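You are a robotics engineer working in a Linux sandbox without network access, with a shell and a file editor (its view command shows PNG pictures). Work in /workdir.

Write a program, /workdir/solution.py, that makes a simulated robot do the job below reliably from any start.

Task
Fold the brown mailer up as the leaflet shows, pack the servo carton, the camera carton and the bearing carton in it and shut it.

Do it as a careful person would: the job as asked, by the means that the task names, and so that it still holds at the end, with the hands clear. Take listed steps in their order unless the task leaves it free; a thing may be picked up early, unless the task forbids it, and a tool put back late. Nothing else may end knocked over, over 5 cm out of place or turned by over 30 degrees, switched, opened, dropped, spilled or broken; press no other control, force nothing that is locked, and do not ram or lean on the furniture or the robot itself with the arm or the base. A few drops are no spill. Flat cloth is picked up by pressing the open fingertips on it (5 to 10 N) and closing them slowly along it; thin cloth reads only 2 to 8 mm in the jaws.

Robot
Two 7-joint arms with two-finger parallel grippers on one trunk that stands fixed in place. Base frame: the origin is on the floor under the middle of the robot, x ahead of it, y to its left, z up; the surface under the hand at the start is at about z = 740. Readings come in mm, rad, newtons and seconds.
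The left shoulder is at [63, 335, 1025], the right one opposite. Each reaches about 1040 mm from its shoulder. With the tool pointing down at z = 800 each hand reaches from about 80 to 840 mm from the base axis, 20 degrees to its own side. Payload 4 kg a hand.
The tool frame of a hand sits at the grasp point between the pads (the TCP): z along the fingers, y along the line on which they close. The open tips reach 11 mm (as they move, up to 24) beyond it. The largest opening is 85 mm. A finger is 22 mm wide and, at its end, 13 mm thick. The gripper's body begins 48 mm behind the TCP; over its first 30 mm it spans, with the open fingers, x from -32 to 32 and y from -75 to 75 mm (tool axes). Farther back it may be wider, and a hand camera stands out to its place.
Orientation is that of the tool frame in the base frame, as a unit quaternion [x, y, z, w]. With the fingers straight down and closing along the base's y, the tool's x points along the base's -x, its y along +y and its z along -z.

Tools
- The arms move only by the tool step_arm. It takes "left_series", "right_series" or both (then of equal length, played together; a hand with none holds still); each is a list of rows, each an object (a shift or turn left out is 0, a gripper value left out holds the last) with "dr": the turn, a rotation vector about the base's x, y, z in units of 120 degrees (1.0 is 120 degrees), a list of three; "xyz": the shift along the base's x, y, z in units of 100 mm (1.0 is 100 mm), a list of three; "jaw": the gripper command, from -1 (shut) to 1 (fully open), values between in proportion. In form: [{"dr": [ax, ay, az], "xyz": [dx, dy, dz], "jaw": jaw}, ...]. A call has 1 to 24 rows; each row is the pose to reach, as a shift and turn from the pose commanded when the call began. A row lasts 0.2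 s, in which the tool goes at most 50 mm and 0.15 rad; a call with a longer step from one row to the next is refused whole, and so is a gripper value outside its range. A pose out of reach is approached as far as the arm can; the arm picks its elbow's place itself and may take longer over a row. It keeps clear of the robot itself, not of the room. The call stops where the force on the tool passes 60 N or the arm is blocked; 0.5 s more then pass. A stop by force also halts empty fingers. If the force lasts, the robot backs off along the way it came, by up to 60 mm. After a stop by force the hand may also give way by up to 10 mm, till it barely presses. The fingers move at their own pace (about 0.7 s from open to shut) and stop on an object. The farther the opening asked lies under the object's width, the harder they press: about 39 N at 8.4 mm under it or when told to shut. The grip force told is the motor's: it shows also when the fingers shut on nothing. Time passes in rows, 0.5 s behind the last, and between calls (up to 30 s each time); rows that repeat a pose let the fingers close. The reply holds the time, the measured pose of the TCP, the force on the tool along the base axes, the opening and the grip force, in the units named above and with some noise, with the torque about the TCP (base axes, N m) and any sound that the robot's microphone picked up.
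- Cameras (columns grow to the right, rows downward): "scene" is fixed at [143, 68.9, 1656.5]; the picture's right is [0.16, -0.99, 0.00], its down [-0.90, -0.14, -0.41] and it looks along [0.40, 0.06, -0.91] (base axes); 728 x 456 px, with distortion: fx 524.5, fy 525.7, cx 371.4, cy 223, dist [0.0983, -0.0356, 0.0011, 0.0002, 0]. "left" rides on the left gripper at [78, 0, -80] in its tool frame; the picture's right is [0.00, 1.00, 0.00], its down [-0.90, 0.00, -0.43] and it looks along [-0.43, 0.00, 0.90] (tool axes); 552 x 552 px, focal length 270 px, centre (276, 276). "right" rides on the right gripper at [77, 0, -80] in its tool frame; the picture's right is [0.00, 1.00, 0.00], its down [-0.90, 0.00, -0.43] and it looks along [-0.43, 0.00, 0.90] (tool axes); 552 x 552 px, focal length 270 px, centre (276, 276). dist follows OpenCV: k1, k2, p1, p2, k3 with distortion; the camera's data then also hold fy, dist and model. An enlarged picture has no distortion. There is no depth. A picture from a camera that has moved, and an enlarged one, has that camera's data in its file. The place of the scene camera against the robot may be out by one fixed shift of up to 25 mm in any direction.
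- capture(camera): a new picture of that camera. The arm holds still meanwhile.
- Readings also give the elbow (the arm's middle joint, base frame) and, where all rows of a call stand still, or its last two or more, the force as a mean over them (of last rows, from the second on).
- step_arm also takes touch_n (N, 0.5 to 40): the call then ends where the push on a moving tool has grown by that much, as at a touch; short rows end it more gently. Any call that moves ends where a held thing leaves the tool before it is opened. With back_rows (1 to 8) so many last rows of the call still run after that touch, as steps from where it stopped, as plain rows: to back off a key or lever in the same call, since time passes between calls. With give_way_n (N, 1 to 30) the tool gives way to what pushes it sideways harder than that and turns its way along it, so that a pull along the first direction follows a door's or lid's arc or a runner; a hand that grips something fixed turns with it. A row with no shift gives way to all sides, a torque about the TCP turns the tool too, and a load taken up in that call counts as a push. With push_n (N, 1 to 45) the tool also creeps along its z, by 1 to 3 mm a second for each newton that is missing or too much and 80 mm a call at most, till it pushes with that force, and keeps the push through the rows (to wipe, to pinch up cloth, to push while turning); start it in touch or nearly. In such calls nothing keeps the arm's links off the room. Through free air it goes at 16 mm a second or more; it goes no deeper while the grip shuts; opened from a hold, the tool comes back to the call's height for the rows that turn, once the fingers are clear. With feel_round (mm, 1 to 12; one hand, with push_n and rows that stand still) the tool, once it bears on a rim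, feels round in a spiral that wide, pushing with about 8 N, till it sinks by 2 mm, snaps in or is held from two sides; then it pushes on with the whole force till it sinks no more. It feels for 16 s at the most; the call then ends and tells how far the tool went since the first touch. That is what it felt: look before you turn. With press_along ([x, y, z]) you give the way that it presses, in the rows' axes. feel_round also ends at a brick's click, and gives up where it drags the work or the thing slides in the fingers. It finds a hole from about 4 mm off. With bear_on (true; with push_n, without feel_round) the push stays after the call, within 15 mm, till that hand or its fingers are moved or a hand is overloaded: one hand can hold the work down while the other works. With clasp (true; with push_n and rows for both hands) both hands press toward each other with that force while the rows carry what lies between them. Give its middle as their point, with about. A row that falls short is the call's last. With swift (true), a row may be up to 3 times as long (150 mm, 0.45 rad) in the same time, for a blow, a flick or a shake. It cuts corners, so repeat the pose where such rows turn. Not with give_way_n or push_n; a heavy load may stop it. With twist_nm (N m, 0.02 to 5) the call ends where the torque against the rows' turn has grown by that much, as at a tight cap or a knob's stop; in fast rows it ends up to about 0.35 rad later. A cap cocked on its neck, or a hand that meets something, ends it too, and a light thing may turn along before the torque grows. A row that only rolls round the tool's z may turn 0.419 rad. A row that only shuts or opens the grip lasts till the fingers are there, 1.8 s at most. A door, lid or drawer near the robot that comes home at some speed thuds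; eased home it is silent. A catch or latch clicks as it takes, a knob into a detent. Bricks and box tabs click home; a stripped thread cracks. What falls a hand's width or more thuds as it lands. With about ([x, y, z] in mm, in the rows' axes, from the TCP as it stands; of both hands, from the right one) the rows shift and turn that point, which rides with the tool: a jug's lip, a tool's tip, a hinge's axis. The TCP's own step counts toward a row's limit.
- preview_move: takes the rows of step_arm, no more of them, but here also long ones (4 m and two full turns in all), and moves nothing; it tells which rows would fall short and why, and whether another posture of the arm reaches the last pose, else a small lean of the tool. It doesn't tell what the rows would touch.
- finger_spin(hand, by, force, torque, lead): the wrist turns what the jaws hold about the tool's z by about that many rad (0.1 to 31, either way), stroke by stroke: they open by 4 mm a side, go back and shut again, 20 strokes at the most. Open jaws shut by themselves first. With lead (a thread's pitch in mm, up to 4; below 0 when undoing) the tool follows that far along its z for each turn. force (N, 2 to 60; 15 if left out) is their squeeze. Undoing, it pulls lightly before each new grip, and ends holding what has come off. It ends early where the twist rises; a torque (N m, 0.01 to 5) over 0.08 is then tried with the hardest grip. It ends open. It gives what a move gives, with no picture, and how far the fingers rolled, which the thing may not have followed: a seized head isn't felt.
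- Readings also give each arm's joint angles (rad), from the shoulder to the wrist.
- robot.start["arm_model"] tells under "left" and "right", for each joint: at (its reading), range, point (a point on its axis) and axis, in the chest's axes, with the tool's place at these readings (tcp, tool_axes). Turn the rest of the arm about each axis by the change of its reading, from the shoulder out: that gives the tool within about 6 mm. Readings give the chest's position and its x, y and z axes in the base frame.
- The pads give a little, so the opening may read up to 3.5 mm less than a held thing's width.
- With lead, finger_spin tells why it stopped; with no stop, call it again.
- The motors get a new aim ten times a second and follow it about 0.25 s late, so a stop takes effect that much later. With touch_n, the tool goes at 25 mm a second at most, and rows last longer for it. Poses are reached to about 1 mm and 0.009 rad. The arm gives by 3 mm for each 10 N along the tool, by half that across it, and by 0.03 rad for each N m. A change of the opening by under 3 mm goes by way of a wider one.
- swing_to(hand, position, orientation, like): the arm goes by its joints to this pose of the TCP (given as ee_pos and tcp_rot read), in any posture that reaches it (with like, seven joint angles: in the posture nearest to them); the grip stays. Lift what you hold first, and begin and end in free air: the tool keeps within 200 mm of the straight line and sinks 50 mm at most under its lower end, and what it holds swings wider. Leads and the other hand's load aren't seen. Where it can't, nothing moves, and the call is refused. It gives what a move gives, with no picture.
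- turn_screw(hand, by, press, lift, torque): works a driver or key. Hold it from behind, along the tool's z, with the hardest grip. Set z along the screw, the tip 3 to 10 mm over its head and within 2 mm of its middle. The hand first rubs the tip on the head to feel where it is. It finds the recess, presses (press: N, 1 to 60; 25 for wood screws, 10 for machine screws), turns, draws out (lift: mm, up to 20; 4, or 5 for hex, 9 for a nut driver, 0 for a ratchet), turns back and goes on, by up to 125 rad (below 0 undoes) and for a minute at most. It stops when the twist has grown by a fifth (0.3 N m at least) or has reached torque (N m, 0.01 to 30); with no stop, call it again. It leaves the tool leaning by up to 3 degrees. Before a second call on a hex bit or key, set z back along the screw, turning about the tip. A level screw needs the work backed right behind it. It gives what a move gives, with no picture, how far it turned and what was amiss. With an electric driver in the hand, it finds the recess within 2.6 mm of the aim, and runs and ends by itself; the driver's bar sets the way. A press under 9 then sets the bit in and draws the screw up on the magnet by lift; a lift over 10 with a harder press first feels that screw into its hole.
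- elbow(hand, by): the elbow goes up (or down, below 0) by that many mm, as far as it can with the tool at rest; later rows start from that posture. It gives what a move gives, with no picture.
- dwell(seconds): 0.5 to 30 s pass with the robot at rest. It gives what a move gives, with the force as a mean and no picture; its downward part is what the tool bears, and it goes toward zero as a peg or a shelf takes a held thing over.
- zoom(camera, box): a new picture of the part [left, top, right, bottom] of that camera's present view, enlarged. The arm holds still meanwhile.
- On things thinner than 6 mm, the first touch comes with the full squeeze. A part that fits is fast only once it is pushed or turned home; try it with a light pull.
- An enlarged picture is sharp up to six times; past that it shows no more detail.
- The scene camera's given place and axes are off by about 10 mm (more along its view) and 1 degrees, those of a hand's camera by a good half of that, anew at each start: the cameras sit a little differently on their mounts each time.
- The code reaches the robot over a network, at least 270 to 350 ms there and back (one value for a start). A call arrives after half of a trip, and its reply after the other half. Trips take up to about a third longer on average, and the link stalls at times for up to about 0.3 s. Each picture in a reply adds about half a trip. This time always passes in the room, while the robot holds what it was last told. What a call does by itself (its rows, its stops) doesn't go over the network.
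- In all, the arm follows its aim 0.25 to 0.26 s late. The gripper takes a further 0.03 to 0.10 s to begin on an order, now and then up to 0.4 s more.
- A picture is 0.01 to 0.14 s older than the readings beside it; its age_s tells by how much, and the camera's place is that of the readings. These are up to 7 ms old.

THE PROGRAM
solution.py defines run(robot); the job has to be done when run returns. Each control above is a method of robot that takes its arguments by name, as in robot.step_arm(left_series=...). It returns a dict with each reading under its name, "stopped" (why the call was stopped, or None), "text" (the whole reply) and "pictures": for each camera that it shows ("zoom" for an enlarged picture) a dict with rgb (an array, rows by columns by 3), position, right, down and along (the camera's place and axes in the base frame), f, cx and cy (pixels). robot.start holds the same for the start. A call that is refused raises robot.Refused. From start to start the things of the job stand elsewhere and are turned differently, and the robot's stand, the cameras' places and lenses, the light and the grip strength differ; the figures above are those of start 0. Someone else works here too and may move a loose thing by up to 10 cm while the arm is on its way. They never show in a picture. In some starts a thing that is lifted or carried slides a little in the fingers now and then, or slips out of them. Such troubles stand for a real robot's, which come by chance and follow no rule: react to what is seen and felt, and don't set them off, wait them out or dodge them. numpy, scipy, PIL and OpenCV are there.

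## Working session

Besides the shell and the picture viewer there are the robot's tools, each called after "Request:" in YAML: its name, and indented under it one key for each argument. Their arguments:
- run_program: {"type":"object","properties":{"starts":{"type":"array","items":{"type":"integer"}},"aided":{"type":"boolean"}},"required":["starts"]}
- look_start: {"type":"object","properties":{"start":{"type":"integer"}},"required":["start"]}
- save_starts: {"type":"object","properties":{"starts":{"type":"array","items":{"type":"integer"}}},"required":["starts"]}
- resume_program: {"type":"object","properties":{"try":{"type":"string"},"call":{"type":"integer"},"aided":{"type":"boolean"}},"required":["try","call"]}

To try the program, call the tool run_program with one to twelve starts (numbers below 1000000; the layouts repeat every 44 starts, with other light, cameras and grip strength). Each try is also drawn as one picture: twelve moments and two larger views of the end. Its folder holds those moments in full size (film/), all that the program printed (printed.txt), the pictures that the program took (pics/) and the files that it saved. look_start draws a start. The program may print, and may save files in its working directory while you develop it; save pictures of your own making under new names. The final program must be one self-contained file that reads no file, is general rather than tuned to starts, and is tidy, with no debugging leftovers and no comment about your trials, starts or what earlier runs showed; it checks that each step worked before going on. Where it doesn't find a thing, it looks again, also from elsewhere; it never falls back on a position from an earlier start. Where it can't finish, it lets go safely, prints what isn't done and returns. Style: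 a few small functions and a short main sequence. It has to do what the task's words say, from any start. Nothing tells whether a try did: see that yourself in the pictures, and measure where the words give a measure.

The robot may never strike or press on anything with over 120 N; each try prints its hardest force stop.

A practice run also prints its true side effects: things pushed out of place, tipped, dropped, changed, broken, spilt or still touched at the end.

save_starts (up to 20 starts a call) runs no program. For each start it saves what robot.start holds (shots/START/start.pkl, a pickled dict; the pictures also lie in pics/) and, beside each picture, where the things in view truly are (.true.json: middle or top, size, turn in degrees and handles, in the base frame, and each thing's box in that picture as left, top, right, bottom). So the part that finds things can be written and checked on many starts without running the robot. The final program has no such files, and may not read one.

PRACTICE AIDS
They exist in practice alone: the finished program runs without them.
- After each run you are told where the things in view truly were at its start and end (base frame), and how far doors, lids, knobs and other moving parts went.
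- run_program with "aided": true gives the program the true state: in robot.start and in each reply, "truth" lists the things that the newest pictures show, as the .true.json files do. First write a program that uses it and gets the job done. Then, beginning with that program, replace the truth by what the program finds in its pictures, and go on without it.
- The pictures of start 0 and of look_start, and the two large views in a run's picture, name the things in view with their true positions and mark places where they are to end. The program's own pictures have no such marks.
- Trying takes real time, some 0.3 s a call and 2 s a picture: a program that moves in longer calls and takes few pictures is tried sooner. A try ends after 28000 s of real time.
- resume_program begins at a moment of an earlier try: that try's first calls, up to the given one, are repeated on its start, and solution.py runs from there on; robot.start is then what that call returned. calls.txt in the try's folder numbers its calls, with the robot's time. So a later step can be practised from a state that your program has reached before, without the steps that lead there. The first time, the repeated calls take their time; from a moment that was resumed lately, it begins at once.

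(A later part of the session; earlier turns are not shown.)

View /workdir/dev/sheet0.png

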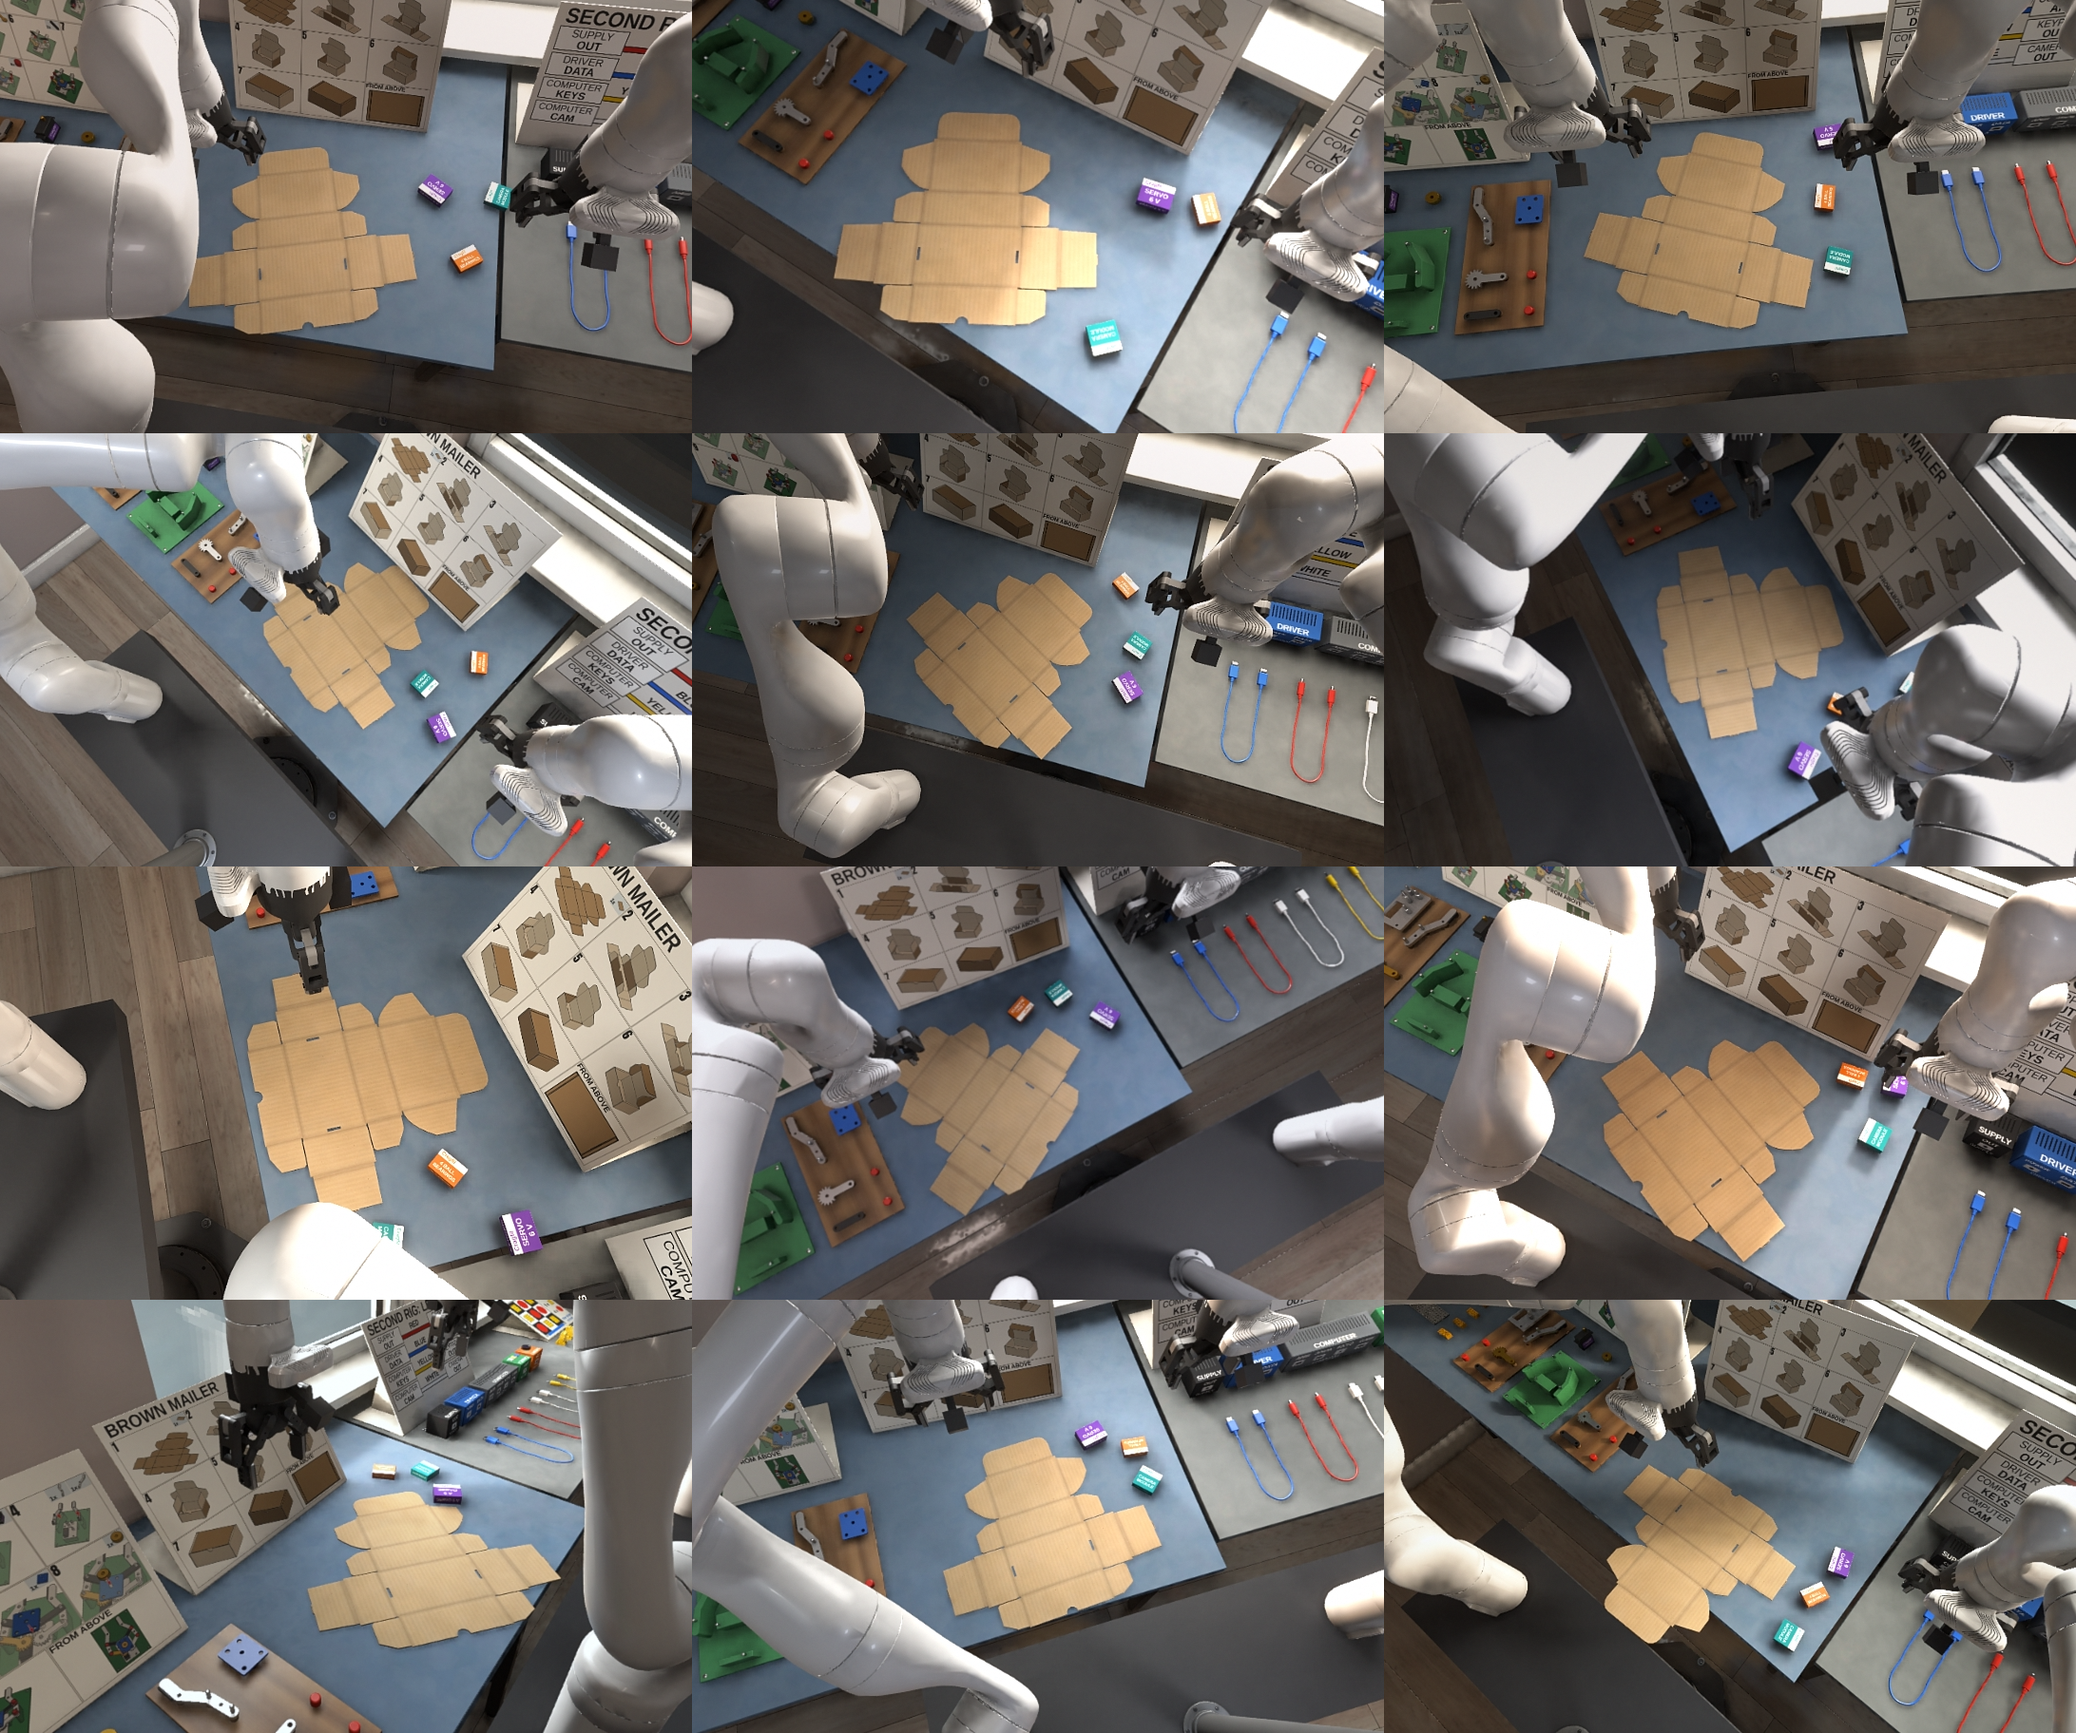

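```bash
cd /workdir && cat > solution.py <<'E'
import numpy as np
from scipy.spatial.transform import Rotation as Rot
from PIL import Image

def goto(robot, last, hand, p, R):
    p0=np.array(last[hand+'_ee_pos']); R0=Rot.from_quat(last[hand+'_tcp_rot'])
    d=np.array(p)-p0; rv=(R*R0.inv()).as_rotvec()
    n=int(max(np.linalg.norm(d)/45, np.linalg.norm(rv)/0.14))+1
    rows=[{'xyz':list(d*(i+1)/n/100),'dr':list(rv*(i+1)/n/(2*np.pi/3))} for i in range(n)]
    return robot.step_arm(**{hand+'_series':rows})

def run(robot):
    last=robot.start
    print(last.keys())
    print(last.get('truth'))
    D=Rot.from_quat([0,1,0,0])
    last=goto(robot,last,'left',[520,230,1000],Rot.from_euler('y',-35,degrees=True)*D)
    print(last['text']); print(last.keys(), last['pictures'].keys())
    r=robot.capture(camera='left')
    for b in ([100,100,450,450],[130,130,290,290],[270,130,430,290],[130,270,290,430],[270,270,430,430]):
        robot.zoom(camera='left',box=b)
    last=goto(robot,last,'left',[500,230,1000],Rot.from_euler('y',25,degrees=True)*D)
    r=robot.capture(camera='left')
    robot.zoom(camera='scene',box=[230,0,470,150])
    r=robot.zoom(camera='scene',box=[180,140,450,360])
    print(r['text'])
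E
```

```text
(no output)
```

Request:
run_program:
  starts: [0]
  aided: true

```text
start 0: the program ran to its end; ended at 10 s after 11 calls; force stops 0; side effects: none; picture: runs/004_start0/film.png
truly, at the start (base frame, mm): brown mailer middle [421.0, 215.0, 741.0], turned -74.0 degrees; servo carton middle [624.0, -18.0, 750.0], turned 59.0 degrees; brown mailer inside top [425.0, 216.0, 742.0], turned -74.0 degrees; camera carton middle [632.0, -144.0, 748.0], turned -15.0 degrees; bearing carton middle [488.0, -90.0, 748.0], turned -54.0 degrees; brown mailer left back ear middle [468.0, 340.0, 741.0], turned to 0.0 degrees (shut 90.0, open 0.0); brown mailer left lid wing middle [549.0, 356.0, 741.0], turned to 0.0 degrees (shut 90.0, open 0.0); brown mailer back wall middle [499.0, 238.0, 741.0], turned to -0.0 degrees (shut 90.0, open 0.0); brown mailer lid middle [576.0, 260.0, 741.0], turned to -0.0 degrees (shut 90.0, open 0.0); brown mailer left outer wall middle [388.0, 328.0, 741.0], turned to -0.0 degrees (shut 90.0, open 0.0); brown mailer left wall top middle [379.0, 360.0, 741.0], turned to -0.0 degrees (shut 90.0, open 0.0); brown mailer left inner wall middle [370.0, 391.0, 741.0], turned to -0.0 degrees (shut 90.0, open 0.0); brown mailer tuck flap middle [650.0, 282.0, 741.0], turned to -0.0 degrees (shut 90.0, open 0.0); pin cap middle [460.0, 518.0, 752.0], turned 90.0 degrees; gear cover middle [588.0, 528.0, 756.0], turned -90.0 degrees; brown mailer left front ear middle [315.0, 295.0, 741.0], turned to -0.0 degrees (shut 90.0, open 0.0)
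truly, at the end (base frame, mm): brown mailer middle [421.0, 215.0, 741.0], turned -74.0 degrees; servo carton middle [624.0, -18.0, 750.0], turned 59.0 degrees; brown mailer inside top [425.0, 216.0, 742.0], turned -74.0 degrees; camera carton middle [632.0, -144.0, 748.0], turned -15.0 degrees; bearing carton middle [488.0, -90.0, 748.0], turned -54.0 degrees; brown mailer back wall middle [499.0, 238.0, 741.0], turned to -0.0 degrees (shut 90.0, open 0.0); brown mailer lid middle [576.0, 260.0, 741.0], turned to -0.0 degrees (shut 90.0, open 0.0); brown mailer right back ear middle [528.0, 135.0, 741.0], turned to 0.0 degrees (shut 90.0, open 0.0); brown mailer left back ear middle [468.0, 340.0, 741.0], turned to 0.0 degrees (shut 90.0, open 0.0); brown mailer right lid wing middle [605.0, 165.0, 741.0], turned to 0.0 degrees (shut 90.0, open 0.0); brown mailer left lid wing middle [549.0, 356.0, 741.0], turned to 0.0 degrees (shut 90.0, open 0.0); brown mailer right outer wall middle [454.0, 102.0, 741.0], turned to -0.0 degrees (shut 90.0, open 0.0); brown mailer left outer wall middle [388.0, 328.0, 741.0], turned to -0.0 degrees (shut 90.0, open 0.0); brown mailer tuck flap middle [650.0, 282.0, 741.0], turned to -0.0 degrees (shut 90.0, open 0.0); brown mailer front wall middle [343.0, 193.0, 741.0], turned to 0.0 degrees (shut 90.0, open 0.0); brown mailer right wall top middle [463.0, 71.0, 741.0], turned to -0.0 degrees (shut 90.0, open 0.0)
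truly, parts that move: brown mailer left back ear turns from 90 (shut) to 0 (open) degrees: 0 at the start, 0 to 0 on the way, 0 at the end; brown mailer left lid wing turns from 90 (shut) to 0 (open) degrees: 0 at the start, 0 to 0 on the way, 0 at the end; brown mailer back wall turns from 90 (shut) to 0 (open) degrees: -0 at the start, -0 to -0 on the way, -0 at the end; brown mailer lid turns from 90 (shut) to 0 (open) degrees: -0 at the start, -0 to -0 on the way, -0 at the end; brown mailer left outer wall turns from 90 (shut) to 0 (open) degrees: -0 at the start, -0 to -0 on the way, -0 at the end; brown mailer left wall top turns from 90 (shut) to 0 (open) degrees: -0 at the start, -0 to -0 on the way, -0 at the end; brown mailer left inner wall turns from 90 (shut) to 0 (open) degrees: -0 at the start, -0 to -0 on the way, -0 at the end; brown mailer tuck flap turns from 90 (shut) to 0 (open) degrees: -0 at the start, -0 to -0 on the way, -0 at the end
urns', 'axis': [0.96, 0.28, 0.0], 'pivot': [397.0, 299.0, 741.0], 'now': -0.0, 'shut_open': [90.0, 0.0]}, {'name': 'brown mailer left wall top', 'centre': [379.0, 360.0, 741.0], 'moves': 'turns', 'axis': [0.96, 0.28, 0.0], 'pivot': [380.0, 357.0, 741.0], 'now': -0.0, 'shut_open': [90.0, 0.0]}, {'name': 'brown mailer left inner wall', 'centre': [370.0, 391.0, 741.0], 'handles': [[364.0, 412.0, 741.0]], 'moves': 'turns', 'axis': [0.96, 0.28, 0.0], 'pivot': [378.0, 362.0, 741.0], 'now': -0.0, 'shut_open': [90.0, 0.0]}, {'name': 'brown mailer tuck flap', 'centre': [650.0, 282.0, 741.0], 'handles': [[668.0, 287.0, 741.0]], 'moves': 'turns', 'axis': [0.28, -0.96, 0.0], 'pivot': [624.0, 274.0, 741.0], 'now': -0.0, 'shut_open': [90.0, 0.0]}, {'name': 'pin cap', 'centre': [460.0, 518.0, 752.0], 'size': [15.0, 15.0, 12.0],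 'yaw': 90.0, 'tilt': 0, 'foot_top_z': [746.0, 758.0]}, {'name': 'gear cover', 'centre': [588.0, 528.0, 756.0], 'size': [48.0, 56.0, 4.0], 'yaw': -90.0, 'tilt': 0, 'foot_top_z': [754.0, 758.0]}, {'name': 'brown mailer left front ear', 'centre': [315.0, 295.0, 741.0], 'handles': [[314.0, 312.0, 741.0]], 'moves': 'turns', 'axis': [0.96, 0.28, 0.0], 'pivot': [319.0, 273.0, 741.0], 'now': -0.0, 'shut_open': [90.0, 0.0]}]
clock: 1.9
left_ee_pos: [518.8, 230.0, 1001.3]
left_tcp_rot: [-0.002, 0.954, -0.002, 0.3]
left_wrist_force: [-0.2, 0.3, 0.2]
left_moment: [-0.01, -0.03, 0.02]
left_opening: 85.2
left_grip_force: 0.1
left_joint angles: [1.445, 0.23, 1.323, 2.128, -0.316, 0.367, -3.082]
left_elbow: [82.0, 229.5, 1434.1]
right_ee_pos: [436.2, -145.1, 1066.9]
right_tcp_rot: [0.0, 1.0, 0.0, -0.001]
right_wrist_force: [-0.2, 0.1, 0.7]
right_moment: [-0.01, 0.01, 0.04]
right_opening: 85.2
right_grip_force: 0.1
right_joint angles: [-0.031, 0.337, -0.688, 1.463, 0.213, 1.419, 2.482]
right_elbow: [194.2, -343.0, 1421.5]
left joints allow a turn about the tool's z of: [6.283, -0.873]
chest position: [0.1, -0.1, 1025.0]
chest axes: [[1.0, 0.0, 0.0], [0.0, 1.0, -0.0001], [0.0, 0.0001, 1.0]]
dict_keys(['stopped', 'text', 'clock', 'left_ee_pos', 'left_tcp_rot', 'left_wrist_force', 'left_moment', 'left_opening', 'left_grip_force', 'left_joint angles', 'left_elbow', 'right_ee_pos', 'right_tcp_rot', 'right_wrist_force', 'right_moment', 'right_opening', 'right_grip_force', 'right_joint angles', 'right_elbow', "left joints allow a turn about the tool's z of", 'chest position', 'chest axes', 'truth', 'pictures']) dict_keys([])
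2.08 times; it has an f, cx and cy of its own
```

```bash
cd /workdir && ls -R runs/004_start0; cat runs/004_start0/calls.txt
```

```text
runs/004_start0:
calls.txt
film
film.png
pics
printed.txt
solution.py

runs/004_start0/film:
00_0s.png
01_0s.png
02_0s.png
03_8s.png
04_8s.png
05_8s.png
06_8s.png
07_8s.png
08_8s.png
09_10s.png
10_10s.png
11_10s.png

runs/004_start0/pics:
000_left.json
000_left.png
000_right.json
000_right.png
000_scene.json
000_scene.png
002_left.json
002_left.png
003_zoom.json
003_zoom.png
004_zoom.json
004_zoom.png
005_zoom.json
005_zoom.png
006_zoom.json
006_zoom.png
007_zoom.json
007_zoom.png
010_left.json
010_left.png
011_zoom.json
011_zoom.png
012_zoom.json
012_zoom.png
1 1.9 s step_arm
2 2.3 s capture
3 2.9 s zoom
4 3.4 s zoom
5 3.9 s zoom
6 4.5 s zoom
7 5.0 s zoom
8 7.8 s step_arm
9 8.1 s capture
10 8.6 s zoom
11 9.2 s zoom
```

View /workdir/runs/004_start0/film.png

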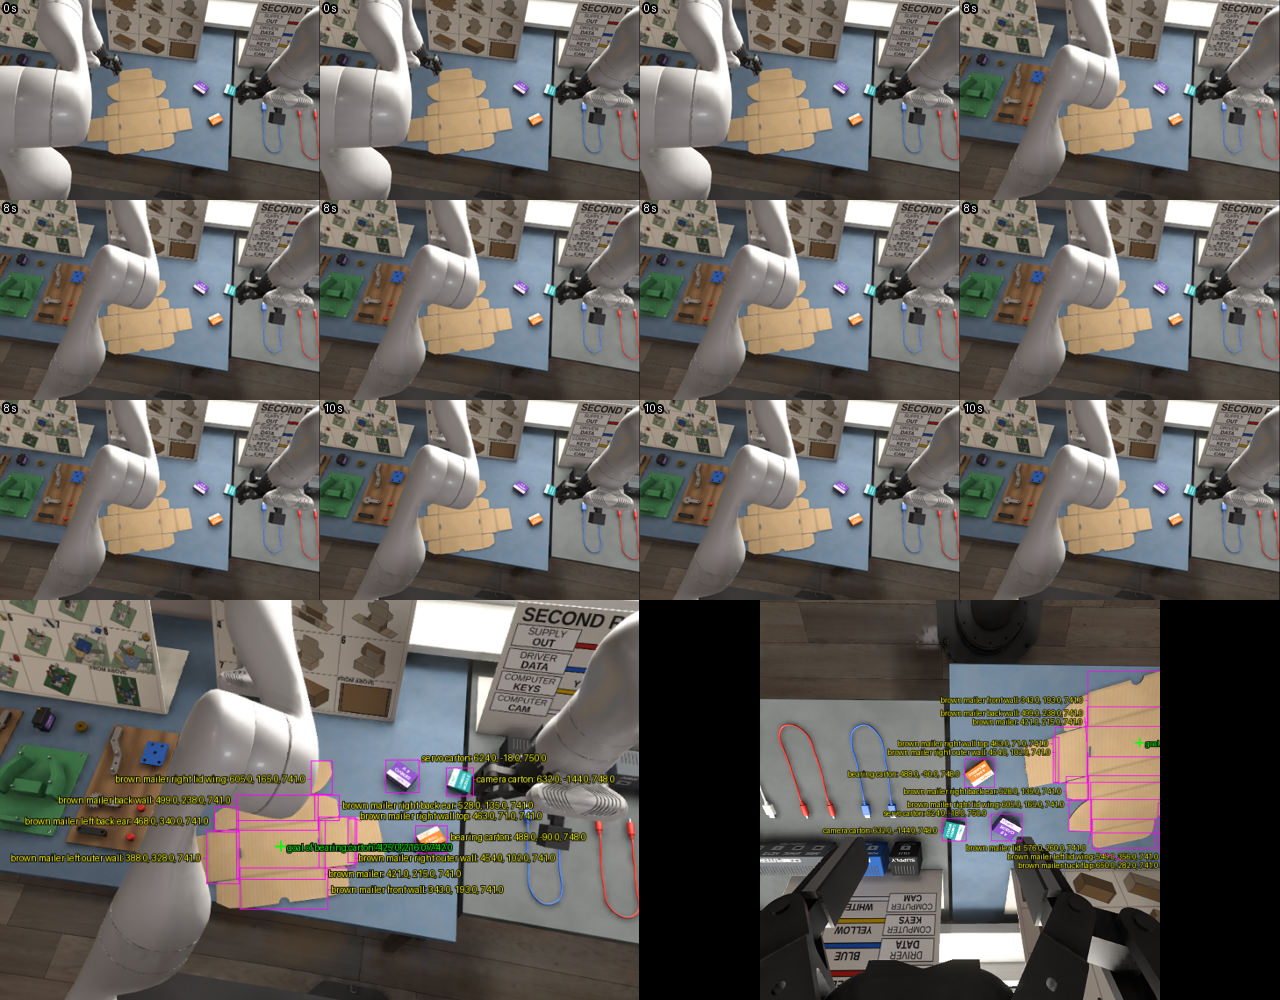

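View /workdir/runs/004_start0/pics/003_zoom.png

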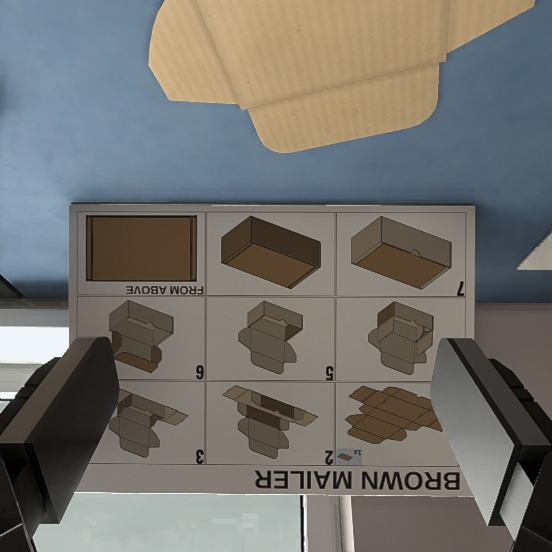

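View /workdir/runs/004_start0/pics/002_left.png

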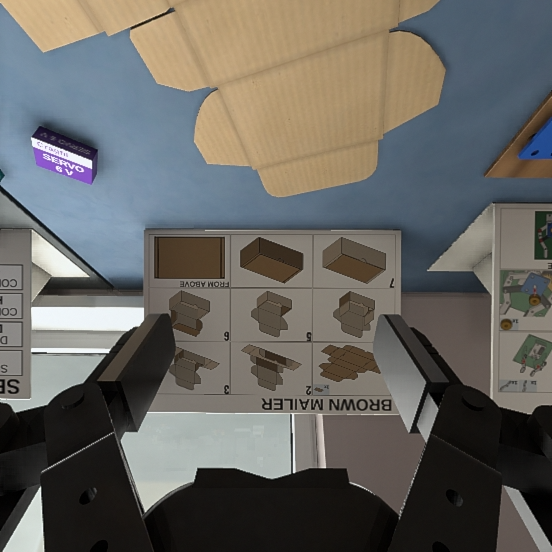

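View /workdir/runs/004_start0/pics/010_left.png

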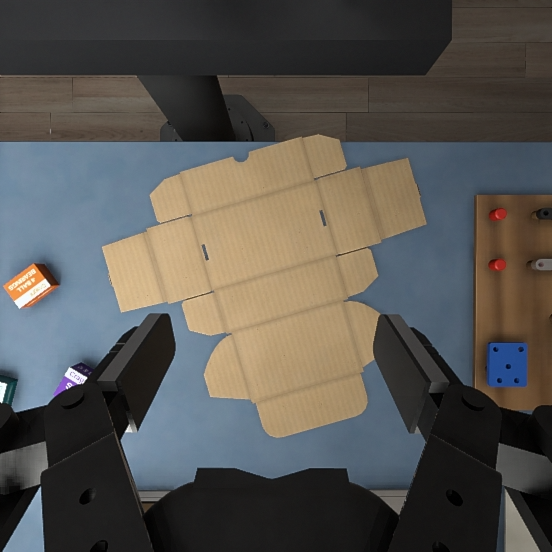

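```bash
cd /workdir && cat > solution.py <<'E'
import numpy as np
from scipy.spatial.transform import Rotation as Rot
from PIL import Image

def goto(robot, last, hand, p, R):
    p0=np.array(last[hand+'_ee_pos']); R0=Rot.from_quat(last[hand+'_tcp_rot'])
    d=np.array(p)-p0; rv=(R*R0.inv()).as_rotvec()
    n=int(max(np.linalg.norm(d)/45, np.linalg.norm(rv)/0.14))+1
    rows=[{'xyz':list(d*(i+1)/n/100),'dr':list(rv*(i+1)/n/(2*np.pi/3))} for i in range(n)]
    return robot.step_arm(**{hand+'_series':rows})
def proj(c,P):
    d=np.array(P)-c['position']; z=d@c['along']
    return c['cx']+c['f']*(d@c['right'])/z, c['cy']+c['f']*(d@c['down'])/z
def run(robot):
    last=robot.start
    D=Rot.from_quat([0,1,0,0])
    last=goto(robot,last,'left',[620,230,1000],Rot.from_euler('y',-65,degrees=True)*D)
    r=robot.capture(camera='left')
    c=r['pictures']['left']
    for z,x in ((800,775),(875,795),(950,815)):
        for y in (130,235,340):
            u,v=proj(c,[x,y,z])
            robot.zoom(camera='left',box=[int(u-65),int(max(0,v-65)),int(u+65),int(max(0,v-65))+130])
    last=goto(robot,last,'left',[560,235,930],Rot.from_euler('y',25.5,degrees=True)*D)
    r=robot.capture(camera='left')
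    c=r['pictures']['left']
    for P in ([340,100,741],[300,280,741],[350,200,741],[380,370,741],[470,60,741],[420,310,741],[460,140,741],[520,340,741],[570,150,741]):
        u,v=proj(c,P)
        u=np.clip(u,80,470);v=np.clip(v,80,470)
        robot.zoom(camera='left',box=[int(u-80),int(v-80),int(u+80),int(v+80)])
    last=goto(robot,last,'left',[740,260,1030],Rot.from_euler('y',25.5,degrees=True)*D)
    r=robot.capture(camera='left')
    c=r['pictures']['left']
    for P in ([560,340,741],[620,170,741],[650,280,741]):
        u,v=proj(c,P)
        u=np.clip(u,80,470);v=np.clip(v,80,470)
        robot.zoom(camera='left',box=[int(u-60),int(v-60),int(u+60),int(v+60)])
E
```

```text
(no output)
```

Request:
run_program:
  starts: [0]

```text
start 0: the program ran to its end; ended at 23 s after 27 calls; force stops 0; side effects: none; picture: runs/005_start0/film.png
truly, at the start (base frame, mm): brown mailer middle [421.0, 215.0, 741.0], turned -74.0 degrees; servo carton middle [624.0, -18.0, 750.0], turned 59.0 degrees; brown mailer inside top [425.0, 216.0, 742.0], turned -74.0 degrees; camera carton middle [632.0, -144.0, 748.0], turned -15.0 degrees; bearing carton middle [488.0, -90.0, 748.0], turned -54.0 degrees; brown mailer left back ear middle [468.0, 340.0, 741.0], turned to 0.0 degrees (shut 90.0, open 0.0); brown mailer left lid wing middle [549.0, 356.0, 741.0], turned to 0.0 degrees (shut 90.0, open 0.0); brown mailer back wall middle [499.0, 238.0, 741.0], turned to -0.0 degrees (shut 90.0, open 0.0); brown mailer lid middle [576.0, 260.0, 741.0], turned to -0.0 degrees (shut 90.0, open 0.0); brown mailer left outer wall middle [388.0, 328.0, 741.0], turned to -0.0 degrees (shut 90.0, open 0.0); brown mailer left wall top middle [379.0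, 360.0, 741.0], turned to -0.0 degrees (shut 90.0, open 0.0); brown mailer left inner wall middle [370.0, 391.0, 741.0], turned to -0.0 degrees (shut 90.0, open 0.0); brown mailer tuck flap middle [650.0, 282.0, 741.0], turned to -0.0 degrees (shut 90.0, open 0.0); pin cap middle [460.0, 518.0, 752.0], turned 90.0 degrees; gear cover middle [588.0, 528.0, 756.0], turned -90.0 degrees; brown mailer left front ear middle [315.0, 295.0, 741.0], turned to -0.0 degrees (shut 90.0, open 0.0)
truly, at the end (base frame, mm): brown mailer middle [421.0, 215.0, 741.0], turned -74.0 degrees; servo carton middle [624.0, -18.0, 750.0], turned 59.0 degrees; brown mailer inside top [425.0, 216.0, 742.0], turned -74.0 degrees; camera carton middle [632.0, -144.0, 748.0], turned -15.0 degrees; bearing carton middle [488.0, -90.0, 748.0], turned -54.0 degrees; brown mailer lid middle [576.0, 260.0, 741.0], turned to -0.0 degrees (shut 90.0, open 0.0); brown mailer tuck flap middle [650.0, 282.0, 741.0], turned to -0.0 degrees (shut 90.0, open 0.0); brown mailer right lid wing middle [605.0, 165.0, 741.0], turned to 0.0 degrees (shut 90.0, open 0.0); brown mailer back wall middle [499.0, 238.0, 741.0], turned to -0.0 degrees (shut 90.0, open 0.0); brown mailer right back ear middle [528.0, 135.0, 741.0], turned to 0.0 degrees (shut 90.0, open 0.0); brown mailer left lid wing middle [549.0, 356.0, 741.0], turned to 0.0 degrees (shut 90.0, open 0.0); brown mailer left back ear middle [468.0, 340.0, 741.0], turned to 0.0 degrees (shut 90.0, open 0.0); leaflet middle [857.0, 223.0, 873.0], turned -89.0 degrees; brown mailer right outer wall middle [454.0, 102.0, 741.0], turned to -0.0 degrees (shut 90.0, open 0.0); brown mailer right wall top middle [463.0, 71.0, 741.0], turned to -0.0 degrees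 (shut 90.0, open 0.0); brown mailer left outer wall middle [388.0, 328.0, 741.0], turned to -0.0 degrees (shut 90.0, open 0.0)
truly, parts that move: brown mailer left back ear turns from 90 (shut) to 0 (open) degrees: 0 at the start, 0 to 0 on the way, 0 at the end; brown mailer left lid wing turns from 90 (shut) to 0 (open) degrees: 0 at the start, 0 to 0 on the way, 0 at the end; brown mailer back wall turns from 90 (shut) to 0 (open) degrees: -0 at the start, -0 to -0 on the way, -0 at the end; brown mailer lid turns from 90 (shut) to 0 (open) degrees: -0 at the start, -0 to -0 on the way, -0 at the end; brown mailer left outer wall turns from 90 (shut) to 0 (open) degrees: -0 at the start, -0 to -0 on the way, -0 at the end; brown mailer left wall top turns from 90 (shut) to 0 (open) degrees: -0 at the start, -0 to -0 on the way, -0 at the end; brown mailer left inner wall turns from 90 (shut) to 0 (open) degrees: -0 at the start, -0 to -0 on the way, -0 at the end; brown mailer tuck flap turns from 90 (shut) to 0 (open) degrees: -0 at the start, -0 to -0 on the way, -0 at the end
```

```bash
cd /workdir && ls runs/005_start0/pics | grep png | tr '\n' ' '; python3 -c "
from PIL import Image
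import glob
f=sorted(glob.glob('runs/005_start0/pics/*zoom.png'))
W=Image.new('RGB',(552*3,552*3))
for i in range(9):
    W.paste(Image.open(f[i]),((i%3)*552,(i//3)*552))
W.rotate(180).save('dev/leaf.png')
W=Image.new('RGB',(552*4,552*3))
for i in range(12):
    W.paste(Image.open(f[9+i]),((i%4)*552,(i//4)*552))
W.save('dev/blank.png')
"
```

```text
000_left.png 000_right.png 000_scene.png 002_left.png 003_zoom.png 004_zoom.png 005_zoom.png 007_zoom.png 008_zoom.png 009_zoom.png 010_zoom.png 011_zoom.png 012_zoom.png 015_left.png 016_zoom.png 017_zoom.png 018_zoom.png 019_zoom.png 020_zoom.png 021_zoom.png 022_zoom.png 023_zoom.png 024_zoom.png 027_left.png 028_zoom.png 029_zoom.png 030_zoom.png 
```

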